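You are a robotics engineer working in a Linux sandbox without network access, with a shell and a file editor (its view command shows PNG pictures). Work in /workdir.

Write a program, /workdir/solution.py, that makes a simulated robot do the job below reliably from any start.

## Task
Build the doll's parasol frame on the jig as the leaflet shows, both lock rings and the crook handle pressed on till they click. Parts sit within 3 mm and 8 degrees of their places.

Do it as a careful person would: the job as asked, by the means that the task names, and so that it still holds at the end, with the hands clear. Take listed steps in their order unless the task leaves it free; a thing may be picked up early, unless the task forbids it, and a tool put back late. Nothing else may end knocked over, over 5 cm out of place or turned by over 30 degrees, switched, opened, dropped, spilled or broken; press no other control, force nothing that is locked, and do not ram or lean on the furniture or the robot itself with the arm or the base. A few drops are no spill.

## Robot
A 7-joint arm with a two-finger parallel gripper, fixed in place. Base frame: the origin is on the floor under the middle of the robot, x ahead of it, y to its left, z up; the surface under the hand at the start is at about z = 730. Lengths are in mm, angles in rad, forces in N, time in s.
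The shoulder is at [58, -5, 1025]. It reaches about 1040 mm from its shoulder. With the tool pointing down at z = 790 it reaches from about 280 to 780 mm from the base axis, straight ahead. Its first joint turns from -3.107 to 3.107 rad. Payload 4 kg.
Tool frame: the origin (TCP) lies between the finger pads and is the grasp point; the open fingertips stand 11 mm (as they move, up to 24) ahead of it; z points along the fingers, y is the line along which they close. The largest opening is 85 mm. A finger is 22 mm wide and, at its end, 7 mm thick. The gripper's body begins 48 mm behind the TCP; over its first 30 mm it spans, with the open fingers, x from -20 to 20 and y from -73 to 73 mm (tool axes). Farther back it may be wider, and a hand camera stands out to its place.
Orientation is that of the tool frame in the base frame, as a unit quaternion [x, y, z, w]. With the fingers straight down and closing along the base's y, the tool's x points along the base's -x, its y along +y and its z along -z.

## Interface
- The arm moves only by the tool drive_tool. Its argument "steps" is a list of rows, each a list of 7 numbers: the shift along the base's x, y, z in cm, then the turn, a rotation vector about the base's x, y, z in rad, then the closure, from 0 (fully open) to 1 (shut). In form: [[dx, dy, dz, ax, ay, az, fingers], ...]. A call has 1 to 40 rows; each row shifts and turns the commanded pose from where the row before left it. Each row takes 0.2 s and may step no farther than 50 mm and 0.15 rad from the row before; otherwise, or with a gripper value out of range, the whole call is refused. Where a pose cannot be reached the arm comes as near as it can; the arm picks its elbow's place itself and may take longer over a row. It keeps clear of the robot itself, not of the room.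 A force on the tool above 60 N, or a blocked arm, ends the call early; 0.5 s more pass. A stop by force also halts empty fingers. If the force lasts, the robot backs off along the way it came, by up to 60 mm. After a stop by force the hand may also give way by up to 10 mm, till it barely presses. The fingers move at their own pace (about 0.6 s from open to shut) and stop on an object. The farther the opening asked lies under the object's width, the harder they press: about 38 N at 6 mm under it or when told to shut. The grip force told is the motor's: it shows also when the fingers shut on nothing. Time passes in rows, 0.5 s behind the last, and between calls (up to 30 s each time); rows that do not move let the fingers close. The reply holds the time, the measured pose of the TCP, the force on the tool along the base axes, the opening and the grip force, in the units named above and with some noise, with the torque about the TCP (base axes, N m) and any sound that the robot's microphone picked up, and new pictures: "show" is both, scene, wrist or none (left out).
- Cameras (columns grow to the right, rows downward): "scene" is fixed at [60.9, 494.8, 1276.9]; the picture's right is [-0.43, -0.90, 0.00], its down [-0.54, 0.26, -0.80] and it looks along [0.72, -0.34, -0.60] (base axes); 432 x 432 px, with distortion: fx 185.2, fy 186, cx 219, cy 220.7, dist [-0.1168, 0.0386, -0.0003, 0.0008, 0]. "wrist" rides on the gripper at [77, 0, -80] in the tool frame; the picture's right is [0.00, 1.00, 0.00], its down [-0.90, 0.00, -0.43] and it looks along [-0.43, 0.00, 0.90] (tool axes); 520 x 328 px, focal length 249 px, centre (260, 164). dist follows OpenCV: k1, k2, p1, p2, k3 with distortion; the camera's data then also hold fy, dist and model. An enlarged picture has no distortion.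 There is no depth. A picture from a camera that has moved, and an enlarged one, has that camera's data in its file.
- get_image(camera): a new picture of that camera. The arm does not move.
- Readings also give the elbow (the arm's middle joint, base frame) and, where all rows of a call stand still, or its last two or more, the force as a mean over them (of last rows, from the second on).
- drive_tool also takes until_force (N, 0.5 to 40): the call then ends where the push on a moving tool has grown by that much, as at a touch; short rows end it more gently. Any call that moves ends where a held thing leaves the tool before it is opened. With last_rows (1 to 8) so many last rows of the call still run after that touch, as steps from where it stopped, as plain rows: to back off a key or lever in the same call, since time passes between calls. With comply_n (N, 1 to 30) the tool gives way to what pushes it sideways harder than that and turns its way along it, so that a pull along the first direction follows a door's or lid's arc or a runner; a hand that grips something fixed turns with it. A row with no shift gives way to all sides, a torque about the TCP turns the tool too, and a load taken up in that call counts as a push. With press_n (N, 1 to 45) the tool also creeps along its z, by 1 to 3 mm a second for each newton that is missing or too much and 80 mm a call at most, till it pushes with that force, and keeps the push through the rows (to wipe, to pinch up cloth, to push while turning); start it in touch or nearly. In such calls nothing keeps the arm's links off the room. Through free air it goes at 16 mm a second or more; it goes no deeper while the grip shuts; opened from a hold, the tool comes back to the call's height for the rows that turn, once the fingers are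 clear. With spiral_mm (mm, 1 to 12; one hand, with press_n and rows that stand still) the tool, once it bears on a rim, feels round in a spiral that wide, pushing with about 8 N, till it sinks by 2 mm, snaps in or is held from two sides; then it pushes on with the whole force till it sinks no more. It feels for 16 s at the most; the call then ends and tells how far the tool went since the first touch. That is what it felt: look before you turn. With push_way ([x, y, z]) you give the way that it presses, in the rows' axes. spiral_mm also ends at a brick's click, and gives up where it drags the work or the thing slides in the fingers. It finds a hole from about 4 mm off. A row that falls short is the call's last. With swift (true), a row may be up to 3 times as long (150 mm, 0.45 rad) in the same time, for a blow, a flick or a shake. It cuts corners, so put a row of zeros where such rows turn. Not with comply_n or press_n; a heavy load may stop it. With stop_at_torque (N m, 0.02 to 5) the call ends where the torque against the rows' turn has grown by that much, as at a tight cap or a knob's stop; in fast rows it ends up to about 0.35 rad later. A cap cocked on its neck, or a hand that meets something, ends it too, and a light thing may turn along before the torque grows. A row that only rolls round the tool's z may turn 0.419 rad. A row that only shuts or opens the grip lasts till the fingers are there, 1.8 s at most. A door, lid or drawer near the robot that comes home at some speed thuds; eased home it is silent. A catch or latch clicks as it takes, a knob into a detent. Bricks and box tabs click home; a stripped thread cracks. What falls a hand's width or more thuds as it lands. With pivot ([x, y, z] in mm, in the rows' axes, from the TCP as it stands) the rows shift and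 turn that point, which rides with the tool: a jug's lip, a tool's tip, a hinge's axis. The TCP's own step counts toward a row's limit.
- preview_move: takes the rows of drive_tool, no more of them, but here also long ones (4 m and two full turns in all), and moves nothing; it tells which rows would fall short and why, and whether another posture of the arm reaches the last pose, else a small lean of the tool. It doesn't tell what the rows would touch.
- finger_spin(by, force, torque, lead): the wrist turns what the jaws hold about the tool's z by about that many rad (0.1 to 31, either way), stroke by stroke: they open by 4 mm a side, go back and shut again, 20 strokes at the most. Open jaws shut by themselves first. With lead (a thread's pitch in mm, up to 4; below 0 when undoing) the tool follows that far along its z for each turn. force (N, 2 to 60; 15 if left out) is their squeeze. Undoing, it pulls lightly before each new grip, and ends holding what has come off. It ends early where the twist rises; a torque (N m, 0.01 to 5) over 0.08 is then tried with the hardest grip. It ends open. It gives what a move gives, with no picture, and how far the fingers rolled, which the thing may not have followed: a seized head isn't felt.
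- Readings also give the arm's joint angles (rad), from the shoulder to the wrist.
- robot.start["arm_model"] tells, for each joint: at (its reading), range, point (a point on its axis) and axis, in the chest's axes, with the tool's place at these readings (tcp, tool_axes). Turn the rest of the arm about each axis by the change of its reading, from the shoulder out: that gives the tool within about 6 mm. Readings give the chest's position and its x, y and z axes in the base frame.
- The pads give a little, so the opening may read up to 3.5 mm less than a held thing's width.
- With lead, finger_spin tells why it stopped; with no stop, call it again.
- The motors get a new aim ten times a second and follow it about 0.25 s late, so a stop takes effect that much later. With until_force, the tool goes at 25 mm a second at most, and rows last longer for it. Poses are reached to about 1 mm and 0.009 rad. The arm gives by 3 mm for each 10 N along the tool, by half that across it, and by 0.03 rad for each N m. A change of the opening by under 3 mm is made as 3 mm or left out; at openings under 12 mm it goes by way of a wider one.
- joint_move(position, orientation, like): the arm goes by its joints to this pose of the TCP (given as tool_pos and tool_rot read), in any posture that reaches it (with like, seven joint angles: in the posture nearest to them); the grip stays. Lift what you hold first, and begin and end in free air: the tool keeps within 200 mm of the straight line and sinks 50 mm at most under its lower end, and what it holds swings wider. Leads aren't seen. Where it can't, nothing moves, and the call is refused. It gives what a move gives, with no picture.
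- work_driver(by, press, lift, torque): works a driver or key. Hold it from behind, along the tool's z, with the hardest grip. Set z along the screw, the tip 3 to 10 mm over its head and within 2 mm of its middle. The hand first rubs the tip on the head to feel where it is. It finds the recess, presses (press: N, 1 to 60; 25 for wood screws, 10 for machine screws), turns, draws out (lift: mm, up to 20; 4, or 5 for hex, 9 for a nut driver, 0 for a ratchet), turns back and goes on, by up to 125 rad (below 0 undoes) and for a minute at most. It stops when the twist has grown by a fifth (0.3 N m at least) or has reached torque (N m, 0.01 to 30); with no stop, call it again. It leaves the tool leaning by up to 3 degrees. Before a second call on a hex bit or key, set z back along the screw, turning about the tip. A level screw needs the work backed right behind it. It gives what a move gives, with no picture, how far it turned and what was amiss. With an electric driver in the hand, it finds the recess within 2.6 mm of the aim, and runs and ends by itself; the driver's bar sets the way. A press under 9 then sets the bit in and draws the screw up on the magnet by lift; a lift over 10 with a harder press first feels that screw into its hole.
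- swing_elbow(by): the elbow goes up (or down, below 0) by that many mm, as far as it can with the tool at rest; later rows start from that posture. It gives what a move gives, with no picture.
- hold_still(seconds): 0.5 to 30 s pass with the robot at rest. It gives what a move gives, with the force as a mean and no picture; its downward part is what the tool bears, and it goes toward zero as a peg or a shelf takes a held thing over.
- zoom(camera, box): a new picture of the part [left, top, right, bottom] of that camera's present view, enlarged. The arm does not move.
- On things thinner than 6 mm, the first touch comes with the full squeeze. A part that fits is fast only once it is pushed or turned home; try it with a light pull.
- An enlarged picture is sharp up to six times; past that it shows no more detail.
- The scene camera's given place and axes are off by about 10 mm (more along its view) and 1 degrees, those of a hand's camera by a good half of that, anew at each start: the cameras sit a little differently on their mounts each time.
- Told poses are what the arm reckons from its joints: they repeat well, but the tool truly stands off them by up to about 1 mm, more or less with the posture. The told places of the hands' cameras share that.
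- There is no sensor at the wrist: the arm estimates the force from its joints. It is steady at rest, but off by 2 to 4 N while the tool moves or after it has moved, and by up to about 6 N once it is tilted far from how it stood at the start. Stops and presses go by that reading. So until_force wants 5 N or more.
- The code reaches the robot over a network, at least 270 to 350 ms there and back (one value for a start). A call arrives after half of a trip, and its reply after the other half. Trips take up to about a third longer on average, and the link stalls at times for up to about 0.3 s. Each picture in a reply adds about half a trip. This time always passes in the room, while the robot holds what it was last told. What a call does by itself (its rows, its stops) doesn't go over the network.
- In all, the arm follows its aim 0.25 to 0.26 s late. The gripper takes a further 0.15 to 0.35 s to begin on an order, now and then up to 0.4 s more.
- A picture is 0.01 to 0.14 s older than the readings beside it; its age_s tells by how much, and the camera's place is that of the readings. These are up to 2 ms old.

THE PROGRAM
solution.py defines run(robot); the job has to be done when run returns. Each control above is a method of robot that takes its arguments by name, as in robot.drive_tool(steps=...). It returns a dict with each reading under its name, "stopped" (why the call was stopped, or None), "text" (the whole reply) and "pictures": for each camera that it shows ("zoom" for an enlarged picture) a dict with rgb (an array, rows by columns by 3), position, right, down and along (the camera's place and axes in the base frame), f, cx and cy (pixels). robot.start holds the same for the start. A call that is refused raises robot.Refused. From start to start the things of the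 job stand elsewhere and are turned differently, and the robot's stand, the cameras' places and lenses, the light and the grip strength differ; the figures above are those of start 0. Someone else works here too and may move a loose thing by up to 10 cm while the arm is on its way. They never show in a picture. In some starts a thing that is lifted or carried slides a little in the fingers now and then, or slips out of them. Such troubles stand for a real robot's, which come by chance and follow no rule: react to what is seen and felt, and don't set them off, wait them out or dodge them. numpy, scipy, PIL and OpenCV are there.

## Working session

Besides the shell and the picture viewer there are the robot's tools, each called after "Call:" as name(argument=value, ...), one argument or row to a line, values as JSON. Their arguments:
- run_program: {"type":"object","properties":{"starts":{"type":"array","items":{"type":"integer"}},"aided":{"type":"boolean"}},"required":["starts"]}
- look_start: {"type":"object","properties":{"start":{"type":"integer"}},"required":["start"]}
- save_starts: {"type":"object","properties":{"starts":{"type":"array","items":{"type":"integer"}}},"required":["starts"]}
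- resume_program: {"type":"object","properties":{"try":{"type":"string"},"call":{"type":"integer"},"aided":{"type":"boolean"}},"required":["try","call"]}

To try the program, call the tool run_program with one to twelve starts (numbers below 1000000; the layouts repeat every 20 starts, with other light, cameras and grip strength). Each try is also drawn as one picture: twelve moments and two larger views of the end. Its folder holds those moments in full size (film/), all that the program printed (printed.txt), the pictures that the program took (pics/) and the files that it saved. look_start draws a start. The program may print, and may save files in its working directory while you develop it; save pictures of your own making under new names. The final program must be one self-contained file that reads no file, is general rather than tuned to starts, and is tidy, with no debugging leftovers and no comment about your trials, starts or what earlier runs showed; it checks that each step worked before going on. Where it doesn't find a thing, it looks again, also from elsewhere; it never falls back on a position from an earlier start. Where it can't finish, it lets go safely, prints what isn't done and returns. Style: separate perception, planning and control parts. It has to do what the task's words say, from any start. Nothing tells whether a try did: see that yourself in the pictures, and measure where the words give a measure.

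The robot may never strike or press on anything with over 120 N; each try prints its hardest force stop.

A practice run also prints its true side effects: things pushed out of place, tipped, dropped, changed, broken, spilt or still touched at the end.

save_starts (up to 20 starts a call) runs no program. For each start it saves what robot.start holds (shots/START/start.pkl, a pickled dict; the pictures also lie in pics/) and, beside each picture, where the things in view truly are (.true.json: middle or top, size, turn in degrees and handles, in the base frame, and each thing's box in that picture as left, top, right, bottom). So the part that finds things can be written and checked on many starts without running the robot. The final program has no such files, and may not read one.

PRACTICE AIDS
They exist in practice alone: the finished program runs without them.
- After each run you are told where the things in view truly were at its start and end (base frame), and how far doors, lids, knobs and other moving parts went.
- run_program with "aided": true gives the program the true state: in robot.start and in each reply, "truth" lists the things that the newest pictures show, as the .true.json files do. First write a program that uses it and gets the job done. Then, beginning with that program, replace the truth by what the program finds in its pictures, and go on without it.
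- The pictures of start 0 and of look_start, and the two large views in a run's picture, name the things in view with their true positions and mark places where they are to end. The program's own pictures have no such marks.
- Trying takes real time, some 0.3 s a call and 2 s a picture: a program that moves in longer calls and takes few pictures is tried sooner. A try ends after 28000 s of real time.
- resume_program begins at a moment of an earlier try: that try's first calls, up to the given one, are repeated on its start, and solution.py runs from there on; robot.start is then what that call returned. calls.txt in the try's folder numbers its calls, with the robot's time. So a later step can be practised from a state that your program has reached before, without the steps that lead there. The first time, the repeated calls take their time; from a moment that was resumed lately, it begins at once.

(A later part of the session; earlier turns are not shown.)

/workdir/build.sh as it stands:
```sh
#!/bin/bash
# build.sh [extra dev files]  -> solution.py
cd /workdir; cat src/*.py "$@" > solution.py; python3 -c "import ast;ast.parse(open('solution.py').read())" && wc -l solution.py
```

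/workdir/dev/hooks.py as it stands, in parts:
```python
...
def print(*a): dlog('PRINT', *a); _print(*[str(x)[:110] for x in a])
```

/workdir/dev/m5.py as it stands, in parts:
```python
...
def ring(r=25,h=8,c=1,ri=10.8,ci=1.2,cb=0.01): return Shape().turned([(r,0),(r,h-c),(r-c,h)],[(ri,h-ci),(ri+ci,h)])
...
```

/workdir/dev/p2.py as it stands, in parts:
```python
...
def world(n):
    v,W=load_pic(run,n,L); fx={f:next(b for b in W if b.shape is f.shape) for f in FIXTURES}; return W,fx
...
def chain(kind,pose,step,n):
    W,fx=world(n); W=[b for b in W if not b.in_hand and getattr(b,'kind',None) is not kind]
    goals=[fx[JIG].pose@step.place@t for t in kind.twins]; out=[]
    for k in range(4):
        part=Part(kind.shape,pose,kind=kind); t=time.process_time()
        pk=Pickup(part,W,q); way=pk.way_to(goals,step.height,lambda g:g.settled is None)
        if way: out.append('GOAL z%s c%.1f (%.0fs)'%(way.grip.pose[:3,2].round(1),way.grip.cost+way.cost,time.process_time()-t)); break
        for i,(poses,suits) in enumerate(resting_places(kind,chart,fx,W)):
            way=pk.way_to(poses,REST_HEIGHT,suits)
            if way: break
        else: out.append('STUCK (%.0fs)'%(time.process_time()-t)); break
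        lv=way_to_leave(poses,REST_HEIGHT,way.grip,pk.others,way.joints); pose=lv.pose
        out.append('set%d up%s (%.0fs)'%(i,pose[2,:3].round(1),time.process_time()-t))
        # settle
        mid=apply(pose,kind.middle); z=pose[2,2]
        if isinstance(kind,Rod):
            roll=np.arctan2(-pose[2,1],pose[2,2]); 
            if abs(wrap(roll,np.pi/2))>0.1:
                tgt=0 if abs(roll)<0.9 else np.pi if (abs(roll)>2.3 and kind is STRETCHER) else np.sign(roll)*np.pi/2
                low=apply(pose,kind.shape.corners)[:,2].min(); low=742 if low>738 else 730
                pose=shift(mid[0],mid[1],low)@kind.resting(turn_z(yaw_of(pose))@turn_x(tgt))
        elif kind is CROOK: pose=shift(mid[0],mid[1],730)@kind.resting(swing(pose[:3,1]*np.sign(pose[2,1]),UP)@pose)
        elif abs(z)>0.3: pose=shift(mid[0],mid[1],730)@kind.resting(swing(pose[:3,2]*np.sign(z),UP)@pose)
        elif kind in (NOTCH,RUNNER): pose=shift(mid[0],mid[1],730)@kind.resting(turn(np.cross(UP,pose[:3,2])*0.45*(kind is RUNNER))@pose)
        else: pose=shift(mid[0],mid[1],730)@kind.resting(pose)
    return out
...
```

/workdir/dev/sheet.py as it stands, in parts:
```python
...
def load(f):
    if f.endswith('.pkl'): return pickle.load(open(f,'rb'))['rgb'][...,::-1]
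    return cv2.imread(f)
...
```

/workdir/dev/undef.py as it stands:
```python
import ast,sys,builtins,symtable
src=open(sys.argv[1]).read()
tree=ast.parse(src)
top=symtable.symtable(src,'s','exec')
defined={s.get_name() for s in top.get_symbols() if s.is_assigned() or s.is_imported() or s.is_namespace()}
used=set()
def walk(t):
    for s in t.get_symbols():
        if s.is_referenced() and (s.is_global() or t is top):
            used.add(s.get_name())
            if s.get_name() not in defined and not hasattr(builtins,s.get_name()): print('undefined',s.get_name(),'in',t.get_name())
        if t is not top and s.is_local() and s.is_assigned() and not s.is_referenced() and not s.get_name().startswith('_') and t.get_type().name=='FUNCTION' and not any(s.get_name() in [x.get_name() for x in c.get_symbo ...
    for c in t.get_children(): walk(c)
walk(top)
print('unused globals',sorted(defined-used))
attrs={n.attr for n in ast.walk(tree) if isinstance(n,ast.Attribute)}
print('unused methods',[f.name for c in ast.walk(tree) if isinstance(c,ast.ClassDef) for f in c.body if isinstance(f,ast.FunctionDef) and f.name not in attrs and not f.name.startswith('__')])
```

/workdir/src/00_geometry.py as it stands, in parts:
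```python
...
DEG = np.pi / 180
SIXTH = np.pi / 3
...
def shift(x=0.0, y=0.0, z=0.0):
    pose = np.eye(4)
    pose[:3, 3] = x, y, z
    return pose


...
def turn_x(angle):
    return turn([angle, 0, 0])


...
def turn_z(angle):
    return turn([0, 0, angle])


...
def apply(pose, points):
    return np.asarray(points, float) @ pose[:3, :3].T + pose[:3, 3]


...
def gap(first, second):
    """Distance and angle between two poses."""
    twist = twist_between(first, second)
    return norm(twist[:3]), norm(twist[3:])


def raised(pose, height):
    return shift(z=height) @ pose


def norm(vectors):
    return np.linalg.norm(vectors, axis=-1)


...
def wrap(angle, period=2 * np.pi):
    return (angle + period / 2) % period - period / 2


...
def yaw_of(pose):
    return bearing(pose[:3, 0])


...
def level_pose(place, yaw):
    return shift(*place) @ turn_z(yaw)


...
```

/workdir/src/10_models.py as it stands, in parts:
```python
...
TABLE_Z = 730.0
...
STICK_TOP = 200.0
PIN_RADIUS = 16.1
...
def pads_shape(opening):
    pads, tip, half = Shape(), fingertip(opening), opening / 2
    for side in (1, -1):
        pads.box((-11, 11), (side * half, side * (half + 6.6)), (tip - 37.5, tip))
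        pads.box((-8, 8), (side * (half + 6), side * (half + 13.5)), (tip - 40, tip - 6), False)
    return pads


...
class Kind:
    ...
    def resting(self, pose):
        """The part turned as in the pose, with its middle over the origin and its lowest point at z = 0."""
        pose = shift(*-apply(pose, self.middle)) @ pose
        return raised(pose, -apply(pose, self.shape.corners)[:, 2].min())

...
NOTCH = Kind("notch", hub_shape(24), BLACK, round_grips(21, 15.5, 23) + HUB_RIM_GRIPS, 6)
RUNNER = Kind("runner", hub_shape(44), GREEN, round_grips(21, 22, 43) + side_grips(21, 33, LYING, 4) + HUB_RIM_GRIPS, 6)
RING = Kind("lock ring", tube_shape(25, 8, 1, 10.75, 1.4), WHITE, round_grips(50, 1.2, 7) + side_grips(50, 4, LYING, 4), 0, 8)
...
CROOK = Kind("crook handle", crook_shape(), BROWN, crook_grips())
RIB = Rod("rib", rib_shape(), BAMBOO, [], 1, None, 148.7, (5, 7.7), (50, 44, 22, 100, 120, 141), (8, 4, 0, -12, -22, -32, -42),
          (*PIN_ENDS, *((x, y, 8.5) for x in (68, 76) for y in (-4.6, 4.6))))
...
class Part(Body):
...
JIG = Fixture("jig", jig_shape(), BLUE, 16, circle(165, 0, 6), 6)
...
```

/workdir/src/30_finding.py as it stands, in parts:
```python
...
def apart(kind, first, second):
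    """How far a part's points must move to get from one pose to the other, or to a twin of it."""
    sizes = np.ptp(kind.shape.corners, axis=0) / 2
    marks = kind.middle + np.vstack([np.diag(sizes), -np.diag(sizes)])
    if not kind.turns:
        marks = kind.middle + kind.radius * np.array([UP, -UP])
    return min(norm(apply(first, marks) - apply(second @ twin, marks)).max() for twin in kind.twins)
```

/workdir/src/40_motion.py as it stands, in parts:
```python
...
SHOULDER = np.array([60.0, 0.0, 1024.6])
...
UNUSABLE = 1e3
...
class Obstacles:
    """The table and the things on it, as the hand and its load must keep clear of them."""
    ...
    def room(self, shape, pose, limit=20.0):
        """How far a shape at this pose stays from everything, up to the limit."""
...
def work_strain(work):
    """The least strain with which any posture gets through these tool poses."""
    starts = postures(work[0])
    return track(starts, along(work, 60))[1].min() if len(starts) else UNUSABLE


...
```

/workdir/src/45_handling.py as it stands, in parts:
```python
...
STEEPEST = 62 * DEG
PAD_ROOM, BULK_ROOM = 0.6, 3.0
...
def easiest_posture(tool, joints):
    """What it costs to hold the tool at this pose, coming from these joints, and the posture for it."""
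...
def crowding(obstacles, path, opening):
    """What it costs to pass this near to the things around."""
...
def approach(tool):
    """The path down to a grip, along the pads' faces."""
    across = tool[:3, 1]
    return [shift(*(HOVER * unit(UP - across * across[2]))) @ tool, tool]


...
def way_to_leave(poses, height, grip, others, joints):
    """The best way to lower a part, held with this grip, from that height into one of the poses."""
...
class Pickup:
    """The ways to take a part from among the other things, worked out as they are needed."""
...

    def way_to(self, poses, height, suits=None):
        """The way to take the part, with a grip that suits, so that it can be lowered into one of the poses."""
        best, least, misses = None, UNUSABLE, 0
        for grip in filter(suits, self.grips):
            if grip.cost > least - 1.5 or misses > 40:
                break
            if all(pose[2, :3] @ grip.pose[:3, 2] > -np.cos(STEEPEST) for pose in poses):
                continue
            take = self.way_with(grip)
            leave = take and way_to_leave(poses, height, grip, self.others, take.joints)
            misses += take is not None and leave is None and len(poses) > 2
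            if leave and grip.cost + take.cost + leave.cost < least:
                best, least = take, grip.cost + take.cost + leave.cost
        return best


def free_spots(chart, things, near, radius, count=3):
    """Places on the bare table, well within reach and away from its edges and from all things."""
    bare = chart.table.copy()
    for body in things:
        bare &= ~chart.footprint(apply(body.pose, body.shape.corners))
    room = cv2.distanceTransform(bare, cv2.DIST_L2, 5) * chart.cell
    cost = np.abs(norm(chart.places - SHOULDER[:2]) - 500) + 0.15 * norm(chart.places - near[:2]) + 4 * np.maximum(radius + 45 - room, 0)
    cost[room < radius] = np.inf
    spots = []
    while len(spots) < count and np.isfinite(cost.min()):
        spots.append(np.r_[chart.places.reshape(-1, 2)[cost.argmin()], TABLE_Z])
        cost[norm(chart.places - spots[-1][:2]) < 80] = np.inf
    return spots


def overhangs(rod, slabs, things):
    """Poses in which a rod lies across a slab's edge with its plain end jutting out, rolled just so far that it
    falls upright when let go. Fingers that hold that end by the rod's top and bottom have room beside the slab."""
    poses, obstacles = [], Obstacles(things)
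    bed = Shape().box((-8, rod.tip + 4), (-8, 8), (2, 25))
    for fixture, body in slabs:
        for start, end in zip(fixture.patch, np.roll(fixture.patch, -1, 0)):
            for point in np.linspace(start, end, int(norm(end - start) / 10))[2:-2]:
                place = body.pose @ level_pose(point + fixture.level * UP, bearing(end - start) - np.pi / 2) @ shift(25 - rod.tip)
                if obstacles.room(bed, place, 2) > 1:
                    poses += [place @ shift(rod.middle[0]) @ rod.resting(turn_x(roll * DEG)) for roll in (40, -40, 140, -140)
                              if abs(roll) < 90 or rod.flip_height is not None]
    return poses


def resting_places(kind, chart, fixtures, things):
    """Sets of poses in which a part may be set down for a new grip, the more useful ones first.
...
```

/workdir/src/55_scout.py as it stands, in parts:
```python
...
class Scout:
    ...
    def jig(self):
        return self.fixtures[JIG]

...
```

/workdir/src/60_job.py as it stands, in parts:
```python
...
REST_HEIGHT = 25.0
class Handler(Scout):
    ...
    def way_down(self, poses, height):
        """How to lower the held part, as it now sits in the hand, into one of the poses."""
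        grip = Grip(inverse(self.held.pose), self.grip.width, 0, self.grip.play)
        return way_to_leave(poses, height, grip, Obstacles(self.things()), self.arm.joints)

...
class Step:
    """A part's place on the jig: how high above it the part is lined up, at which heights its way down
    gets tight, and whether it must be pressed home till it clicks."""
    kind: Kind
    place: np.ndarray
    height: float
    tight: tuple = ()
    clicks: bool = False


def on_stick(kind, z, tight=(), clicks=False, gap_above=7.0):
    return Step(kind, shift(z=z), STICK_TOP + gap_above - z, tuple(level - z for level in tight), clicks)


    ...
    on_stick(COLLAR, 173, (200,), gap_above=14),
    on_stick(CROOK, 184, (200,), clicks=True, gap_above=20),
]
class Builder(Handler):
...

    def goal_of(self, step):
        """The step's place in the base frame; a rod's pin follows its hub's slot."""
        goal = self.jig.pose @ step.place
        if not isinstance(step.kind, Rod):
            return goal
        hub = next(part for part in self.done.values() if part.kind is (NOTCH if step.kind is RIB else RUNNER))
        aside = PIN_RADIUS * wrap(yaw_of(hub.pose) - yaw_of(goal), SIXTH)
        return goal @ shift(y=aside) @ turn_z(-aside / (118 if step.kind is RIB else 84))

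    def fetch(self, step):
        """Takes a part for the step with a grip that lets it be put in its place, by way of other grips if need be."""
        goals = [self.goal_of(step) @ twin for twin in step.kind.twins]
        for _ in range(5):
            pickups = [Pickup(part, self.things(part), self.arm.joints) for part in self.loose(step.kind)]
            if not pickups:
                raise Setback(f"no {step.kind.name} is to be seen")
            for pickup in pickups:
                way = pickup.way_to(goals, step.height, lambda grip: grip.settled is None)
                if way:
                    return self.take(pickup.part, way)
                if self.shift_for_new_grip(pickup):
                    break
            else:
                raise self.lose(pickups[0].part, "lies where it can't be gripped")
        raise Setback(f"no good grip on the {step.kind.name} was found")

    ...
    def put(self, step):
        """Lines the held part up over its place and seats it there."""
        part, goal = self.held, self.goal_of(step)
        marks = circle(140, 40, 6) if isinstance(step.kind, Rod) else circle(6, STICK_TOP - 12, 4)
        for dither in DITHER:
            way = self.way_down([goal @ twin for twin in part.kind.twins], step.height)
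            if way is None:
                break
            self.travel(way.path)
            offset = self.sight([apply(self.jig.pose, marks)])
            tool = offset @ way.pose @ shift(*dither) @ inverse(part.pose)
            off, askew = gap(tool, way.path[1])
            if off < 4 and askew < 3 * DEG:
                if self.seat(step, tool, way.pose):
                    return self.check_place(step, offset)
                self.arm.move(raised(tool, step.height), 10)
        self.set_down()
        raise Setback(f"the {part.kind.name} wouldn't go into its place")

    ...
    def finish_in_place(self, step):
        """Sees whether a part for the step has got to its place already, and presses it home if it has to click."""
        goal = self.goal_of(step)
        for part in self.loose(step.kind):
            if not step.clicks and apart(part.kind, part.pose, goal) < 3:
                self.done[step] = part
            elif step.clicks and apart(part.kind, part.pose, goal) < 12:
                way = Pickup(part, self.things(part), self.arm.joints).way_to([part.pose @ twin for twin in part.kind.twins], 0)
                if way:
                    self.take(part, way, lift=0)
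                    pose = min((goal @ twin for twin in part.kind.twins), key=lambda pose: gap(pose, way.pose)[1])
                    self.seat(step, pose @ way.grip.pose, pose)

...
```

```bash
cd /workdir/dev && cat > p3.py <<'EOF'
from p2 import *
import collections
def why(part,W):
    pk=Pickup(part,W,q); c=collections.Counter()
    for g in pk.grips:
        tool=part.pose@g.pose; path=approach(tool)
        if tool[2,2]>-np.cos(STEEPEST): r='steep'
        elif easiest_posture(tool,q)[0]>=UNUSABLE: r='posture'
        elif crowding(pk.others,path,g.opening)>=UNUSABLE: r='others'
        elif crowding(pk.itself,path,g.opening)>=UNUSABLE: r='itself'
        elif crowding(pk.others,path[1:],g.width)>=UNUSABLE: r='closed'
        elif work_strain(path)>=UNUSABLE: r='strain'
        else: r='OK'
        c[r]+=1
    return c
W,fx=world(20); W=[b for b in W if not b.in_hand and getattr(b,'kind',None) is not RIB]
print({f.name:b.pose[:2,3] for f,b in fx.items()})
pose=level_pose([300,250,730],2.6)@RIB.resting(turn_x(np.pi)); print(apply(pose,RIB.marks), why(Part(RIB.shape,pose,kind=RIB),W), Obstacles(W).room(RIB.shape,raised(pose,1)))
pose=level_pose([300,250,730],2.6)@RIB.resting(turn_x(-100*DEG)); part=Part(RIB.shape,pose,kind=RIB); pk=Pickup(part,W,q)
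for i,(poses,suits) in enumerate(resting_places(RIB,chart,fx,W)):
    way=pk.way_to(poses,REST_HEIGHT,suits)
    if way: break
lv=way_to_leave(poses,REST_HEIGHT,way.grip,pk.others,way.joints); pose=lv.pose; print(i,apply(pose,RIB.marks),way.grip.pose)
mid=apply(pose,RIB.middle); pose=shift(mid[0],mid[1],742)@RIB.resting(turn_z(yaw_of(pose))); print(apply(pose,RIB.marks),why(Part(RIB.shape,pose,kind=RIB),W))
EOF
python3 p3.py; ls ../runs/005_start10 | head -30; ls ../runs/004* | head -30
```

```text
{'jig': array([375.54, 474.45]), 'board': array([573.21, 269.36]), 'rack': array([159.4 , 703.48]), 'leaflet': array([725.9 , 485.46])}
[[362.   212.7  742.1 ]
 [234.58 289.36 742.1 ]] Counter({'OK': 252}) 1.0
6 [[212.94 808.01 747.13]
 [334.67 722.61 747.13]] [[  0.99   0.    -0.14 144.54]
 [  0.14  -0.     0.99 -24.37]
 [ -0.    -1.    -0.     0.  ]
 [  0.     0.     0.     1.  ]]
[[214.46 810.18 745.85]
 [336.2  724.78 745.85]] Counter({'posture': 252})
calls.txt
collar_obl.pkl
crook_obl.pkl
cup_obl.pkl
film
film.png
notch_obl.pkl
notch_top.pkl
pics
printed.txt
ring_obl.pkl
runner_obl.pkl
runner_top.pkl
sleeve_obl.pkl
solution.py
stretch_top.pkl
calls.txt
film
film.png
l0.pkl
pics
printed.txt
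r1_0.pkl
r1_1.pkl
r1_2.pkl
r1_3.pkl
r1_4.pkl
r2_0.pkl
r2_1.pkl
r2_2.pkl
r2_3.pkl
r2_4.pkl
r3_0.pkl
r3_1.pkl
r3_2.pkl
solution.py
```

```bash
cd /workdir && python3 - <<'EOF'
import pickle,cv2,glob,numpy as np
d=glob.glob('runs/004*')[0]
print(sorted(glob.glob(d+'/*.pkl')))
ims=[]
for n in ('r3_0','r3_1','r3_2'):
    p=pickle.load(open(d+'/%s.pkl'%n,'rb'))
    p=p.get('pictures',p); p=p.get('zoom',p.get('wrist',p))
    ims.append(p['rgb'][...,::-1])
cv2.imwrite('dev/s.png',np.hstack(ims))
EOF
```

```text
['runs/004_start0/l0.pkl', 'runs/004_start0/r1_0.pkl', 'runs/004_start0/r1_1.pkl', 'runs/004_start0/r1_2.pkl', 'runs/004_start0/r1_3.pkl', 'runs/004_start0/r1_4.pkl', 'runs/004_start0/r2_0.pkl', 'runs/004_start0/r2_1.pkl', 'runs/004_start0/r2_2.pkl', 'runs/004_start0/r2_3.pkl', 'runs/004_start0/r2_4.pkl', 'runs/004_start0/r3_0.pkl', 'runs/004_start0/r3_1.pkl', 'runs/004_start0/r3_2.pkl']
```

View /workdir/dev/s.png

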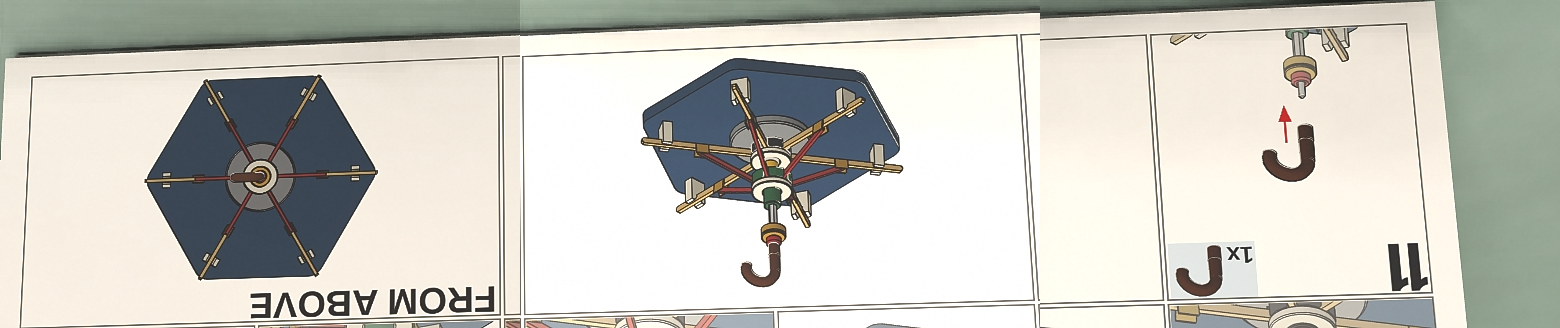

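```bash
cd /workdir && cat > dev/ed.py <<'EOF'
def sub(f,a,b):
    f='/workdir/'+f; s=open(f).read(); assert s.count(a)==1,(f,s.count(a),a); open(f,'w').write(s.replace(a,b))
def between(f,a,b,new):
    f='/workdir/'+f; s=open(f).read(); i=s.index(a); j=s.index(b,i) if b else len(s); open(f,'w').write(s[:i]+new+s[j:])
G,M,P,F,O,H,A,S,J=['src/'+n for n in ('00_geometry.py','10_models.py','20_fitting.py','30_finding.py','40_motion.py','45_handling.py','50_arm.py','55_scout.py','60_job.py')]
D='dev/hooks.py'
EOF
cd dev && python3 - <<'EOF'
from ed import *
between(H,'    def way_to(self','def free_spots','''    def way_to(self, poses, height, suits=None):
        """The way to take the part, with a grip that suits, so that it can be lowered into one of the poses."""
        best, least, misses = None, UNUSABLE, 0
        levels = np.unique(np.round([pose[2] for pose in poses], 3).reshape(-1, 4), axis=0)
        for grip in filter(suits, self.grips):
            if grip.cost > least - 1.5 or misses > 40:
                break
            slants, pads = levels @ grip.pose[:, 2], apply(grip.pose, pads_shape(round(grip.opening)).corners)
            lowest = (pads @ levels[:, :3].T + levels[:, 3]).min(0)
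            if not np.any((slants < -np.cos(STEEPEST)) & (lowest > TABLE_Z + PAD_ROOM)):
                continue
            take = self.way_with(grip)
            leave = take and way_to_leave(poses, height, grip, self.others, take.joints)
            misses += take is not None and leave is None and len(poses) > 2
            if leave and grip.cost + take.cost + leave.cost < least:
                best, least = take, grip.cost + take.cost + leave.cost
        return best


''')
sub(H,'''                if obstacles.room(bed, place, 2) > 1:''','''                if 300 < norm(apply(place, rod.middle)[:2] - SHOULDER[:2]) < 660 and obstacles.room(bed, place, 2) > 1:''')
sub(J,'''    gets tight, and whether it must be pressed home till it clicks."""''','''    gets tight, whether it must be pressed home till it clicks, and along how many ribs it may point."""''')
sub(J,'''    clicks: bool = False

''','''    clicks: bool = False
    directions: int = 1

''')
sub(J,'''def on_stick(kind, z, tight=(), clicks=False, gap_above=7.0):
    return Step(kind, shift(z=z), STICK_TOP + gap_above - z, tuple(level - z for level in tight), clicks)''','''def on_stick(kind, z, tight, gap_above=7.0, **manner):
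    return Step(kind, shift(z=z), STICK_TOP + gap_above - z, tuple(level - z for level in tight), **manner)''')
sub(J,"on_stick(CROOK, 184, (200,), clicks=True, gap_above=20),","on_stick(CROOK, 184, (200,), gap_above=20, clicks=True, directions=6),")
between(J,'    def goal_of','    def fetch','''    def goals(self, step):
        """The poses in which a part fills the step's place, that of the leaflet first. A rod's pin follows its hub's slot."""
        goal = self.jig.pose @ step.place
        if isinstance(step.kind, Rod):
            hub = next(part for part in self.done.values() if part.kind is (NOTCH if step.kind is RIB else RUNNER))
            aside = PIN_RADIUS * wrap(yaw_of(hub.pose) - yaw_of(goal), SIXTH)
            goal = goal @ shift(y=aside) @ turn_z(-aside / (118 if step.kind is RIB else 84))
        return [goal @ turn_z(k * SIXTH) @ twin for k in range(step.directions) for twin in step.kind.twins]

''')
sub(J,"        goals = [self.goal_of(step) @ twin for twin in step.kind.twins]\n","")
sub(J,"way = pickup.way_to(goals, step.height,","way = pickup.way_to(self.goals(step), step.height,")
sub(J,"        part, goal = self.held, self.goal_of(step)\n","        part, goals = self.held, self.goals(step)\n")
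sub(J,"            way = self.way_down([goal @ twin for twin in part.kind.twins], step.height)\n","            way = self.way_down(goals[:len(part.kind.twins)], step.height) or self.way_down(goals, step.height)\n")
sub(J,"        goal = self.goal_of(step)\n        for part","        goals = self.goals(step)\n        for part")
sub(J,"apart(part.kind, part.pose, goal) < 3","apart(part.kind, part.pose, goals[0]) < 3")
sub(J,"elif step.clicks and apart(part.kind, part.pose, goal) < 12:","elif part.kind is RING and apart(part.kind, part.pose, goals[0]) < 12:")
sub(J,"pose = min((goal @ twin for twin in part.kind.twins), key=lambda pose: gap(pose, way.pose)[1])","pose = min(goals, key=lambda goal: gap(goal, way.pose)[1])")
sub(J,"and presses it home if it has to click.\"\"\"\n        goals","and presses it home if it is a lock ring.\"\"\"\n        goals")
sub('dev/p2.py',"goals=[fx[JIG].pose@step.place@t for t in kind.twins]","goals=[fx[JIG].pose@step.place@turn_z(k*SIXTH)@t for k in range(step.directions) for t in kind.twins]")
EOF
(timeout 550 python3 p2.py crookhandle notch runner > p2a.txt 2>&1 & timeout 550 python3 p2.py rib lockring > p2b.txt 2>&1; wait); cat p2a.txt p2b.txt
```

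```text
crookhandle [0. 1. 0.] yaw 0.3 GOAL z[ 0.  -0.7 -0.7] c2.4 (0s)
crookhandle [0. 1. 0.] yaw 2.6 GOAL z[ 0.  -0.8 -0.6] c3.3 (0s)
crookhandle [ 0. -1.  0.] yaw 0.3 GOAL z[ 0.   0.7 -0.7] c2.6 (0s)
crookhandle [ 0. -1.  0.] yaw 2.6 set0 up[ 0. -1.  0.] (1s) -> GOAL z[ 0.   0.7 -0.7] c2.6 (0s)
crookhandle [-0.43  0.9   0.  ] yaw 0.3 GOAL z[ 0.2 -0.7 -0.7] c2.5 (0s)
crookhandle [-0.43  0.9   0.  ] yaw 2.6 GOAL z[ 0.4 -0.6 -0.7] c2.8 (0s)
notch [0. 1. 0.] yaw 0.3 GOAL z[-0.7 -0.  -0.7] c3.9 (0s)
notch [0. 1. 0.] yaw 2.6 GOAL z[-0.7 -0.  -0.7] c4.7 (1s)
notch [ 0.    0.9  -0.44] yaw 0.3 set9 up[1. 0. 0.] (0s) -> set6 up[0.6 0.  0.8] (0s) -> GOAL z[-0.6 -0.  -0.8] c2.1 (1s)
notch [ 0.    0.9  -0.44] yaw 2.6 set6 up[0.6 0.  0.8] (0s) -> GOAL z[-0.6 -0.  -0.8] c2.1 (1s)
notch [ 0.    0.5  -0.87] yaw 0.3 set9 up[1. 0. 0.] (0s) -> set6 up[0.6 0.  0.8] (0s) -> GOAL z[-0.6 -0.  -0.8] c2.1 (1s)
notch [ 0.    0.5  -0.87] yaw 2.6 set9 up[1. 0. 0.] (0s) -> set6 up[0.6 0.  0.8] (0s) -> GOAL z[-0.6 -0.  -0.8] c2.1 (1s)
notch [ 0.  0. -1.] yaw 0.3 set9 up[1. 0. 0.] (0s) -> set6 up[0.6 0.  0.8] (2s) -> GOAL z[-0.6 -0.  -0.8] c2.1 (1s)
notch [ 0.  0. -1.] yaw 2.6 set9 up[1. 0. 0.] (0s) -> set6 up[0.6 0.  0.8] (2s) -> GOAL z[-0.6 -0.  -0.8] c2.1 (1s)
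runner [0. 1. 0.] yaw 0.3 GOAL z[-0.7 -0.  -0.7] c3.5 (1s)
runner [0. 1. 0.] yaw 2.6 GOAL z[-0.7 -0.  -0.7] c4.2 (1s)
runner [ 0.    0.9  -0.44] yaw 0.3 set9 up[1. 0. 0.] (0s) -> set6 up[0.5 0.  0.9] (0s) -> GOAL z[-0.5 -0.  -0.8] c1.2 (1s)
runner [ 0.    0.9  -0.44] yaw 2.6 set6 up[0.5 0.  0.9] (0s) -> GOAL z[-0.5 -0.  -0.8] c1.2 (1s)
runner [ 0.    0.5  -0.87] yaw 0.3 set9 up[1. 0. 0.] (0s) -> set6 up[0.5 0.  0.9] (0s) -> GOAL z[-0.5 -0.  -0.8] c1.2 (1s)
runner [ 0.    0.5  -0.87] yaw 2.6 set9 up[1. 0. 0.] (0s) -> set6 up[0.5 0.  0.9] (0s) -> GOAL z[-0.5 -0.  -0.8] c1.2 (1s)
runner [ 0.  0. -1.] yaw 0.3 set9 up[1. 0. 0.] (0s) -> set6 up[0.5 0.  0.9] (0s) -> GOAL z[-0.5 -0.  -0.8] c1.2 (1s)
runner [ 0.  0. -1.] yaw 2.6 set9 up[1. 0. 0.] (0s) -> set6 up[0.5 0.  0.9] (0s) -> GOAL z[-0.5 -0.  -0.8] c1.2 (1s)
rib [0. 0. 1.] yaw 0.3 GOAL z[-0.1 -0.  -1. ] c1.9 (0s)
rib [0. 0. 1.] yaw 2.6 GOAL z[-0.1 -0.  -1. ] c1.9 (0s)
rib [0. 1. 0.] yaw 0.3 set7 up[0. 1. 0.] (1s) -> set6 up[0.  0.6 0.8] (1s) -> GOAL z[ 0.2 -0.  -1. ] c1.7 (0s)
rib [0. 1. 0.] yaw 2.6 set6 up[0.  0.6 0.8] (1s) -> GOAL z[-0.1 -0.  -1. ] c1.4 (0s)
rib [ 0.   -0.98 -0.17] yaw 0.3 set7 up[ 0. -1.  0.] (1s) -> set6 up[ 0.  -0.6  0.8] (1s) -> GOAL z[-0.1 -0.  -1. ] c1.9 (0s)
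rib [ 0.   -0.98 -0.17] yaw 2.6 set6 up[ 0.  -0.6  0.8] (2s) -> GOAL z[-0.1 -0.  -1. ] c1.9 (0s)
rib [ 0.  0. -1.] yaw 0.3 set7 up[ 0.  -0.7 -0.7] (2s) -> set6 up[0.  0.6 0.8] (1s) -> GOAL z[-0.1 -0.  -1. ] c1.4 (0s)
rib [ 0.  0. -1.] yaw 2.6 set7 up[ 0.   0.7 -0.7] (5s) -> set6 up[ 0.  -0.6  0.8] (1s) -> GOAL z[-0.1 -0.  -1. ] c1.9 (0s)
rib [0.   0.98 0.17] yaw 0.3 set7 up[0. 1. 0.] (0s) -> set6 up[0.  0.6 0.8] (1s) -> GOAL z[ 0.2 -0.  -1. ] c1.7 (0s)
rib [0.   0.98 0.17] yaw 2.6 set6 up[0.  0.6 0.8] (1s) -> GOAL z[-0.1 -0.  -1. ] c1.4 (0s)
lockring [0. 1. 0.] yaw 0.3 GOAL z[-0.7 -0.  -0.7] c2.8 (2s)
lockring [0. 1. 0.] yaw 2.6 GOAL z[-0.7 -0.  -0.7] c4.6 (0s)
lockring [ 0.    0.9  -0.44] yaw 0.3 GOAL z[-0.7 -0.  -0.7] c3.0 (2s)
lockring [ 0.    0.9  -0.44] yaw 2.6 GOAL z[-0.7 -0.  -0.7] c5.2 (0s)
lockring [ 0.    0.5  -0.87] yaw 0.3 GOAL z[-0.7 -0.  -0.7] c3.1 (2s)
lockring [ 0.    0.5  -0.87] yaw 2.6 GOAL z[-0.6 -0.  -0.8] c2.4 (2s)
lockring [ 0.  0. -1.] yaw 0.3 GOAL z[-0.6 -0.  -0.8] c2.5 (2s)
lockring [ 0.  0. -1.] yaw 2.6 GOAL z[-0.6 -0.  -0.8] c2.4 (2s)
```

```bash
cd /workdir && ./build.sh dev/hooks.py && python3 dev/undef.py solution.py | grep -v "unused local"
```

```text
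2451 solution.py
unused globals ['re', 'run']
unused methods []
```

Call:
run_program(
  starts=[0,1,2,6,7,10,15,17],
  aided=true,
)

```text
start 0: the program ran to its end; ended at 1225 s after 533 calls; force stops 0; side effects: none; picture: runs/022_start0/film.png
truly, at the start (base frame, mm): short black notch middle [712.0, -259.0, 748.0], turned -159.0 degrees; yellow stop sleeve middle [582.0, -123.0, 753.0], turned -90.0 degrees; tall green runner middle [414.0, -267.0, 759.0], turned 167.0 degrees; gold tip cup middle [734.0, -183.0, 736.0], turned 130.0 degrees; red collar middle [652.0, -123.0, 751.0], turned -90.0 degrees; long bamboo rib middle [571.0, 515.0, 760.0], turned 5.0 degrees; red stretcher middle [433.0, 502.0, 755.0], turned 5.0 degrees; long bamboo rib middle [574.0, 481.0, 760.0], turned 5.0 degrees; red stretcher middle [436.0, 468.0, 755.0], turned 5.0 degrees; long bamboo rib middle [577.0, 447.0, 760.0], turned 5.0 degrees; red stretcher middle [439.0, 434.0, 755.0], turned 5.0 degrees; long bamboo rib middle [581.0, 413.0, 760.0], turned 5.0 degrees; red stretcher middle [442.0, 400.0, 755.0], turned 5.0 degrees; long bamboo rib middle [584.0, 379.0, 760.0], turned 5.0 degrees; red stretcher middle [446.0, 366.0, 755.0], turned 5.0 degrees; long bamboo rib middle [587.0, 346.0, 760.0], turned 5.0 degrees
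truly, at the end (base frame, mm): short black notch middle [552.0, 123.0, 776.0], turned 150.0 degrees; tall green runner middle [552.0, 122.0, 832.0], turned -150.0 degrees; gold tip cup middle [553.0, 123.0, 896.0], turned -155.0 degrees; red collar middle [552.0, 122.0, 908.0], turned -75.0 degrees; long bamboo rib middle [476.0, 78.0, 778.0], turned -150.0 degrees; red stretcher middle [509.0, 97.0, 801.0], turned -150.0 degrees; long bamboo rib middle [475.0, 167.0, 778.0], turned 150.0 degrees; red stretcher middle [509.0, 148.0, 801.0], turned 150.0 degrees; long bamboo rib middle [553.0, 211.0, 778.0], turned 90.0 degrees; red stretcher middle [553.0, 173.0, 801.0], turned 90.0 degrees; long bamboo rib middle [629.0, 167.0, 778.0], turned 31.0 degrees; red stretcher middle [596.0, 148.0, 801.0], turned 30.0 degrees; long bamboo rib middle [630.0, 78.0, 778.0], turned -30.0 degrees; long bamboo rib middle [552.0, 35.0, 778.0], turned -90.0 degrees; red stretcher middle [596.0, 98.0, 801.0], turned -30.0 degrees; white lock ring middle [552.0, 123.0, 783.0], turned -89.0 degrees
Setback: the stretcher wouldn't go into its place
Setback: the stretcher had no good place to rest
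Setback: the stretcher wouldn't go into its place
Setback: the stretcher wouldn't go into its place
The frame is built.

start 1: the program ran to its end; ended at 928 s after 366 calls; force stops 0; side effects: none; picture: runs/022_start1/film.png
truly, at the start (base frame, mm): short black notch middle [504.0, 154.0, 754.0], turned -61.0 degrees; yellow stop sleeve middle [603.0, 286.0, 753.0], turned -48.0 degrees; tall green runner middle [685.0, 149.0, 752.0], turned -98.0 degrees; gold tip cup middle [799.0, 213.0, 736.0], turned -89.0 degrees; red collar middle [655.0, 333.0, 751.0], turned -48.0 degrees; long bamboo rib middle [148.0, 751.0, 760.0], turned 45.0 degrees; long bamboo rib middle [172.0, 727.0, 760.0], turned 45.0 degrees; long bamboo rib middle [196.0, 703.0, 760.0], turned 45.0 degrees; long bamboo rib middle [220.0, 680.0, 760.0], turned 45.0 degrees; long bamboo rib middle [244.0, 656.0, 760.0], turned 45.0 degrees; long bamboo rib middle [269.0, 632.0, 760.0], turned 45.0 degrees; white lock ring middle [551.0, 239.0, 752.0], turned -48.0 degrees; white lock ring middle [608.0, 177.0, 752.0], turned -48.0 degrees; crook handle middle [717.0, 266.0, 774.0], turned -48.0 degrees; blue frame jig middle [412.0, 440.0, 830.0], turned -45.0 degrees; hub board middle [605.0, 232.0, 743.0], turned -48.0 degrees
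truly, at the end (base frame, mm): short black notch middle [412.0, 440.0, 776.0], turned -46.0 degrees; tall green runner middle [412.0, 440.0, 832.0], turned -105.0 degrees; gold tip cup middle [411.0, 440.0, 896.0], turned -89.0 degrees; red collar middle [412.0, 440.0, 908.0], turned 0.0 degrees; long bamboo rib middle [389.0, 356.0, 778.0], turned -105.0 degrees; red stretcher middle [398.0, 391.0, 801.0], turned -105.0 degrees; long bamboo rib middle [326.0, 418.0, 778.0], turned -165.0 degrees; red stretcher middle [363.0, 427.0, 801.0], turned -165.0 degrees; long bamboo rib middle [349.0, 503.0, 778.0], turned 135.0 degrees; red stretcher middle [376.0, 476.0, 801.0], turned 135.0 degrees; long bamboo rib middle [435.0, 525.0, 778.0], turned 75.0 degrees; red stretcher middle [425.0, 489.0, 801.0], turned 75.0 degrees; long bamboo rib middle [497.0, 463.0, 778.0], turned 15.0 degrees; red stretcher middle [460.0, 453.0, 801.0], turned 15.0 degrees; long bamboo rib middle [473.0, 378.0, 778.0], turned -45.0 degrees; white lock ring middle [412.0, 440.0, 783.0], turned -45.0 degrees
Setback: the arm stopped on its way: stopped in row 22: the held thing left the tool; the commanded pose is no
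The frame is built.

start 2: the program ran to its end; ended at 998 s after 433 calls; force stops 0; side effects: none; picture: runs/022_start2/film.png
truly, at the start (base frame, mm): short black notch middle [369.0, -107.0, 748.0], turned 100.0 degrees; yellow stop sleeve middle [573.0, -79.0, 753.0], turned -86.0 degrees; tall green runner middle [434.0, -202.0, 764.0], turned -154.0 degrees; red collar middle [643.0, -74.0, 751.0], turned -86.0 degrees; long bamboo rib middle [625.0, 576.0, 760.0], turned -1.0 degrees; red stretcher middle [487.0, 577.0, 755.0], turned -1.0 degrees; long bamboo rib middle [625.0, 542.0, 760.0], turned -1.0 degrees; red stretcher middle [486.0, 543.0, 755.0], turned -1.0 degrees; long bamboo rib middle [625.0, 508.0, 760.0], turned -1.0 degrees; red stretcher middle [486.0, 509.0, 755.0], turned -1.0 degrees; long bamboo rib middle [624.0, 474.0, 760.0], turned -1.0 degrees; red stretcher middle [486.0, 475.0, 755.0], turned -1.0 degrees; long bamboo rib middle [624.0, 440.0, 760.0], turned -1.0 degrees; red stretcher middle [485.0, 441.0, 755.0], turned -1.0 degrees; long bamboo rib middle [624.0, 406.0, 760.0], turned -1.0 degrees; red stretcher middle [485.0, 407.0, 755.0], turned -1.0 degrees
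truly, at the end (base frame, mm): tall green runner middle [552.0, 170.0, 832.0], turned -150.0 degrees; gold tip cup middle [552.0, 170.0, 896.0], turned 94.0 degrees; red collar middle [552.0, 170.0, 908.0], turned -60.0 degrees; long bamboo rib middle [475.0, 126.0, 778.0], turned -150.0 degrees; red stretcher middle [509.0, 145.0, 801.0], turned -150.0 degrees; long bamboo rib middle [474.0, 215.0, 778.0], turned 150.0 degrees; red stretcher middle [507.0, 195.0, 801.0], turned 150.0 degrees; long bamboo rib middle [552.0, 260.0, 778.0], turned 90.0 degrees; red stretcher middle [552.0, 221.0, 801.0], turned 90.0 degrees; long bamboo rib middle [629.0, 215.0, 778.0], turned 30.0 degrees; red stretcher middle [596.0, 195.0, 801.0], turned 30.0 degrees; long bamboo rib middle [630.0, 126.0, 778.0], turned -30.0 degrees; red stretcher middle [596.0, 145.0, 801.0], turned -29.0 degrees; long bamboo rib middle [552.0, 82.0, 778.0], turned -90.0 degrees; white lock ring middle [552.0, 171.0, 783.0], turned -105.0 degrees; white lock ring middle [552.0, 170.0, 829.0], turned -75.0 degrees
Setback: the stretcher had no good place to rest
Setback: the stretcher wouldn't go into its place
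The frame is built.

start 6: the program ran to its end; ended at 2594 s after 989 calls; force stops 0; side effects: none; picture: runs/022_start6/film.png
truly, at the start (base frame, mm): short black notch middle [767.0, -220.0, 748.0], turned 69.0 degrees; yellow stop sleeve middle [632.0, -123.0, 753.0], turned -90.0 degrees; tall green runner middle [429.0, -195.0, 758.0], turned -100.0 degrees; gold tip cup middle [483.0, -307.0, 736.0], turned -116.0 degrees; red collar middle [702.0, -123.0, 751.0], turned -90.0 degrees; long bamboo rib middle [661.0, 525.0, 760.0], turned -12.0 degrees; red stretcher middle [525.0, 554.0, 755.0], turned -12.0 degrees; long bamboo rib middle [654.0, 492.0, 760.0], turned -12.0 degrees; red stretcher middle [518.0, 520.0, 755.0], turned -12.0 degrees; long bamboo rib middle [647.0, 459.0, 760.0], turned -12.0 degrees; red stretcher middle [511.0, 487.0, 755.0], turned -12.0 degrees; long bamboo rib middle [640.0, 425.0, 760.0], turned -12.0 degrees; red stretcher middle [504.0, 454.0, 755.0], turned -12.0 degrees; long bamboo rib middle [633.0, 392.0, 760.0], turned -12.0 degrees; red stretcher middle [497.0, 420.0, 755.0], turned -12.0 degrees; long bamboo rib middle [626.0, 359.0, 760.0], turned -12.0 degrees
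truly, at the end (base frame, mm): short black notch middle [599.0, 123.0, 776.0], turned 151.0 degrees; tall green runner middle [599.0, 123.0, 832.0], turned -30.0 degrees; gold tip cup middle [483.0, -307.0, 736.0], turned -116.0 degrees; red collar middle [702.0, -123.0, 751.0], turned -90.0 degrees; long bamboo rib middle [522.0, 79.0, 778.0], turned -150.0 degrees; red stretcher middle [585.0, -340.0, 739.0], turned -90.0 degrees; long bamboo rib middle [522.0, 168.0, 778.0], turned 149.0 degrees; red stretcher middle [556.0, 148.0, 801.0], turned 150.0 degrees; long bamboo rib middle [600.0, 211.0, 778.0], turned 89.0 degrees; long bamboo rib middle [676.0, 167.0, 778.0], turned 29.0 degrees; long bamboo rib middle [677.0, 78.0, 778.0], turned -31.0 degrees; red stretcher middle [643.0, 98.0, 801.0], turned -30.0 degrees; long bamboo rib middle [599.0, 34.0, 778.0], turned -91.0 degrees; red stretcher middle [585.0, -330.0, 733.0], turned -90.0 degrees; white lock ring middle [599.0, 123.0, 783.0], turned -89.0 degrees; white lock ring middle [463.0, 306.0, 734.0], turned -43.0 degrees
Setback: the rib wouldn't go into its place
Setback: the stretcher had no good place to rest
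Setback: the stretcher wouldn't go into its place
Setback: the stretcher wouldn't go into its place
Setback: the lock ring wouldn't go into its place
Setback: a stretcher is out of its place
Setback: the stretcher wouldn't go into its place
Setback: the stretcher had no good place to rest
Setback: the stretcher or something near it was in the fingers' way
Setback: the stretcher wouldn't go into its place
Setback: the stretcher had no good place to rest
Setback: the stretcher had no good place to rest
Stopped: the stretcher had no good place to rest
Not done: stretcher, stretcher, lock ring, tip cup, collar, crook handle

start 7: the program ran to its end; ended at 1015 s after 409 calls; force stops 0; side effects: none; picture: runs/022_start7/film.png
truly, at the start (base frame, mm): short black notch middle [515.0, 98.0, 750.0], turned 95.0 degrees; yellow stop sleeve middle [597.0, 275.0, 753.0], turned -37.0 degrees; tall green runner middle [575.0, 47.0, 759.0], turned 136.0 degrees; gold tip cup middle [725.0, 215.0, 743.0], turned -117.0 degrees; red collar middle [639.0, 331.0, 751.0], turned -37.0 degrees; long bamboo rib middle [164.0, 744.0, 760.0], turned 45.0 degrees; red stretcher middle [67.0, 645.0, 755.0], turned 45.0 degrees; long bamboo rib middle [188.0, 720.0, 760.0], turned 45.0 degrees; red stretcher middle [91.0, 621.0, 755.0], turned 45.0 degrees; long bamboo rib middle [213.0, 696.0, 760.0], turned 45.0 degrees; red stretcher middle [115.0, 598.0, 755.0], turned 45.0 degrees; long bamboo rib middle [237.0, 673.0, 760.0], turned 45.0 degrees; red stretcher middle [140.0, 574.0, 755.0], turned 45.0 degrees; long bamboo rib middle [261.0, 649.0, 760.0], turned 45.0 degrees; red stretcher middle [164.0, 550.0, 755.0], turned 45.0 degrees;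 long bamboo rib middle [285.0, 625.0, 760.0], turned 45.0 degrees
truly, at the end (base frame, mm): tall green runner middle [412.0, 440.0, 832.0], turned -166.0 degrees; gold tip cup middle [412.0, 440.0, 896.0], turned -102.0 degrees; red collar middle [412.0, 440.0, 908.0], turned -30.0 degrees; long bamboo rib middle [389.0, 354.0, 778.0], turned -105.0 degrees; red stretcher middle [363.0, 426.0, 801.0], turned -165.0 degrees; long bamboo rib middle [325.0, 417.0, 778.0], turned -165.0 degrees; red stretcher middle [376.0, 475.0, 801.0], turned 135.0 degrees; long bamboo rib middle [348.0, 503.0, 778.0], turned 135.0 degrees; red stretcher middle [424.0, 488.0, 801.0], turned 75.0 degrees; long bamboo rib middle [435.0, 526.0, 778.0], turned 75.0 degrees; red stretcher middle [461.0, 452.0, 801.0], turned 16.0 degrees; long bamboo rib middle [498.0, 463.0, 778.0], turned 15.0 degrees; red stretcher middle [398.0, 391.0, 801.0], turned -105.0 degrees; white lock ring middle [412.0, 440.0, 783.0], turned -30.0 degrees; white lock ring middle [412.0, 440.0, 829.0], turned -30.0 degrees; crook handle middle [424.0, 427.0, 948.0], turned -46.0 degrees
Setback: the stretcher had no good place to rest
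Setback: the stretcher isn't where it was
Setback: the stretcher wouldn't go into its place
The frame is built.

start 10: the program ran to its end; ended at 1002 s after 401 calls; force stops 0; side effects: none; picture: runs/022_start10/film.png
truly, at the start (base frame, mm): short black notch middle [442.0, -73.0, 754.0], turned -90.0 degrees; yellow stop sleeve middle [582.0, -73.0, 753.0], turned -90.0 degrees; tall green runner middle [533.0, -241.0, 752.0], turned -85.0 degrees; gold tip cup middle [730.0, -117.0, 736.0], turned 156.0 degrees; red collar middle [652.0, -73.0, 751.0], turned -90.0 degrees; long bamboo rib middle [601.0, 573.0, 760.0], turned -7.0 degrees; red stretcher middle [463.0, 589.0, 755.0], turned -7.0 degrees; long bamboo rib middle [597.0, 540.0, 760.0], turned -7.0 degrees; red stretcher middle [460.0, 555.0, 755.0], turned -7.0 degrees; long bamboo rib middle [593.0, 506.0, 760.0], turned -7.0 degrees; red stretcher middle [456.0, 522.0, 755.0], turned -7.0 degrees; long bamboo rib middle [590.0, 472.0, 760.0], turned -7.0 degrees; red stretcher middle [452.0, 488.0, 755.0], turned -7.0 degrees; long bamboo rib middle [586.0, 438.0, 760.0], turned -7.0 degrees; red stretcher middle [448.0, 454.0, 755.0], turned -7.0 degrees; long bamboo rib middle [582.0, 405.0, 760.0], turned -7.0 degrees
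truly, at the end (base frame, mm): short black notch middle [552.0, 170.0, 776.0], turned -150.0 degrees; tall green runner middle [552.0, 170.0, 832.0], turned -30.0 degrees; gold tip cup middle [552.0, 170.0, 896.0], turned -141.0 degrees; red collar middle [552.0, 170.0, 908.0], turned -60.0 degrees; long bamboo rib middle [474.0, 126.0, 778.0], turned -150.0 degrees; red stretcher middle [508.0, 145.0, 801.0], turned -150.0 degrees; long bamboo rib middle [475.0, 215.0, 778.0], turned 150.0 degrees; red stretcher middle [509.0, 196.0, 801.0], turned 150.0 degrees; long bamboo rib middle [553.0, 259.0, 778.0], turned 90.0 degrees; red stretcher middle [553.0, 221.0, 801.0], turned 90.0 degrees; long bamboo rib middle [629.0, 215.0, 778.0], turned 30.0 degrees; red stretcher middle [596.0, 196.0, 801.0], turned 30.0 degrees; long bamboo rib middle [630.0, 126.0, 778.0], turned -30.0 degrees; red stretcher middle [596.0, 145.0, 801.0], turned -30.0 degrees; long bamboo rib middle [552.0, 82.0, 778.0], turned -90.0 degrees; white lock ring middle [552.0, 170.0, 783.0], turned -91.0 degrees
Setback: the arm stopped on its way: stopped in row 6: the held thing left the tool; the commanded pose is now
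The frame is built.

start 15: the program ran to its end; ended at 1174 s after 455 calls; force stops 0; side effects: none; picture: runs/022_start15/film.png
truly, at the start (base frame, mm): short black notch middle [435.0, 190.0, 754.0], turned -45.0 degrees; yellow stop sleeve middle [534.0, 289.0, 753.0], turned -45.0 degrees; tall green runner middle [726.0, 250.0, 752.0], turned 38.0 degrees; gold tip cup middle [573.0, 72.0, 736.0], turned 130.0 degrees; red collar middle [583.0, 339.0, 751.0], turned -45.0 degrees; long bamboo rib middle [90.0, 775.0, 760.0], turned 40.0 degrees; long bamboo rib middle [112.0, 749.0, 760.0], turned 40.0 degrees; long bamboo rib middle [134.0, 723.0, 760.0], turned 40.0 degrees; long bamboo rib middle [155.0, 696.0, 760.0], turned 40.0 degrees; long bamboo rib middle [177.0, 670.0, 760.0], turned 40.0 degrees; long bamboo rib middle [199.0, 644.0, 760.0], turned 40.0 degrees; white lock ring middle [484.0, 240.0, 752.0], turned -45.0 degrees; white lock ring middle [544.0, 180.0, 752.0], turned -45.0 degrees; crook handle middle [648.0, 274.0, 774.0], turned -45.0 degrees; hub board middle [539.0, 235.0, 743.0], turned -45.0 degrees; blue frame jig middle [341.0, 440.0, 830.0], turned -45.0 degrees
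truly, at the end (base frame, mm): short black notch middle [341.0, 440.0, 776.0], turned -45.0 degrees; yellow stop sleeve middle [342.0, 440.0, 799.0], turned 2.0 degrees; tall green runner middle [341.0, 440.0, 832.0], turned 14.0 degrees; gold tip cup middle [573.0, 72.0, 736.0], turned 130.0 degrees; red collar middle [583.0, 339.0, 751.0], turned -45.0 degrees; long bamboo rib middle [318.0, 354.0, 778.0], turned -105.0 degrees; red stretcher middle [328.0, 389.0, 801.0], turned -105.0 degrees; long bamboo rib middle [255.0, 416.0, 778.0], turned -165.0 degrees; red stretcher middle [290.0, 426.0, 801.0], turned -165.0 degrees; long bamboo rib middle [277.0, 503.0, 778.0], turned 135.0 degrees; red stretcher middle [304.0, 476.0, 801.0], turned 135.0 degrees; long bamboo rib middle [364.0, 525.0, 778.0], turned 75.0 degrees; red stretcher middle [355.0, 490.0, 801.0], turned 75.0 degrees; long bamboo rib middle [427.0, 463.0, 778.0], turned 15.0 degrees; long bamboo rib middle [404.0, 378.0, 778.0], turned -45.0 degrees; red stretcher middle [377.0, 404.0, 801.0], turned -45.0 degrees
Setback: the arm stopped on its way: stopped in row 16: the held thing left the tool; the commanded pose is no
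Setback: the sleeve wouldn't go into its place
Setback: the lock ring lies where it can't be gripped
Setback: the lock ring lies where it can't be gripped
Setback: the lock ring lies where it can't be gripped
Setback: the lock ring lies where it can't be gripped
Setback: the lock ring lies where it can't be gripped
Setback: the lock ring lies where it can't be gripped
Setback: the lock ring lies where it can't be gripped
Setback: the lock ring lies where it can't be gripped
Stopped: the lock ring lies where it can't be gripped
Not done: lock ring, tip cup, collar, crook handle

start 17: the program ran to its end; ended at 1020 s after 421 calls; force stops 0; side effects: none; picture: runs/022_start17/film.png
truly, at the start (base frame, mm): short black notch middle [609.0, 128.0, 742.0], turned -138.0 degrees; yellow stop sleeve middle [534.0, 289.0, 753.0], turned -45.0 degrees; tall green runner middle [494.0, 57.0, 759.0], turned 112.0 degrees; gold tip cup middle [593.0, 271.0, 748.0], turned 122.0 degrees; red collar middle [583.0, 339.0, 751.0], turned -45.0 degrees; long bamboo rib middle [89.0, 760.0, 760.0], turned 35.0 degrees; red stretcher middle [-24.0, 680.0, 755.0], turned 35.0 degrees; long bamboo rib middle [108.0, 733.0, 760.0], turned 35.0 degrees; red stretcher middle [-5.0, 652.0, 755.0], turned 35.0 degrees; long bamboo rib middle [128.0, 705.0, 760.0], turned 35.0 degrees; red stretcher middle [15.0, 625.0, 755.0], turned 35.0 degrees; long bamboo rib middle [148.0, 677.0, 760.0], turned 35.0 degrees; red stretcher middle [35.0, 597.0, 755.0], turned 35.0 degrees; long bamboo rib middle [167.0, 649.0, 760.0], turned 35.0 degrees; red stretcher middle [54.0, 569.0, 755.0], turned 35.0 degrees; long bamboo rib middle [187.0, 622.0, 760.0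], turned 35.0 degrees
truly, at the end (base frame, mm): tall green runner middle [341.0, 440.0, 832.0], turned 135.0 degrees; gold tip cup middle [341.0, 440.0, 896.0], turned 152.0 degrees; red collar middle [341.0, 440.0, 908.0], turned 0.0 degrees; long bamboo rib middle [317.0, 354.0, 778.0], turned -105.0 degrees; red stretcher middle [328.0, 391.0, 801.0], turned -105.0 degrees; long bamboo rib middle [254.0, 417.0, 778.0], turned -165.0 degrees; red stretcher middle [292.0, 426.0, 801.0], turned -165.0 degrees; long bamboo rib middle [277.0, 504.0, 778.0], turned 134.0 degrees; red stretcher middle [305.0, 475.0, 801.0], turned 135.0 degrees; long bamboo rib middle [363.0, 526.0, 778.0], turned 75.0 degrees; red stretcher middle [354.0, 489.0, 801.0], turned 75.0 degrees; long bamboo rib middle [426.0, 463.0, 778.0], turned 15.0 degrees; red stretcher middle [389.0, 453.0, 801.0], turned 15.0 degrees; long bamboo rib middle [403.0, 378.0, 778.0], turned -45.0 degrees; red stretcher middle [376.0, 405.0, 801.0], turned -45.0 degrees; white lock ring middle [340.0, 440.0, 783.0], turned -46.0 degrees
Setback: the stretcher had no good place to rest
Setback: the stretcher wouldn't go into its place
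Setback: the stretcher had no good place to rest
The frame is built.
```

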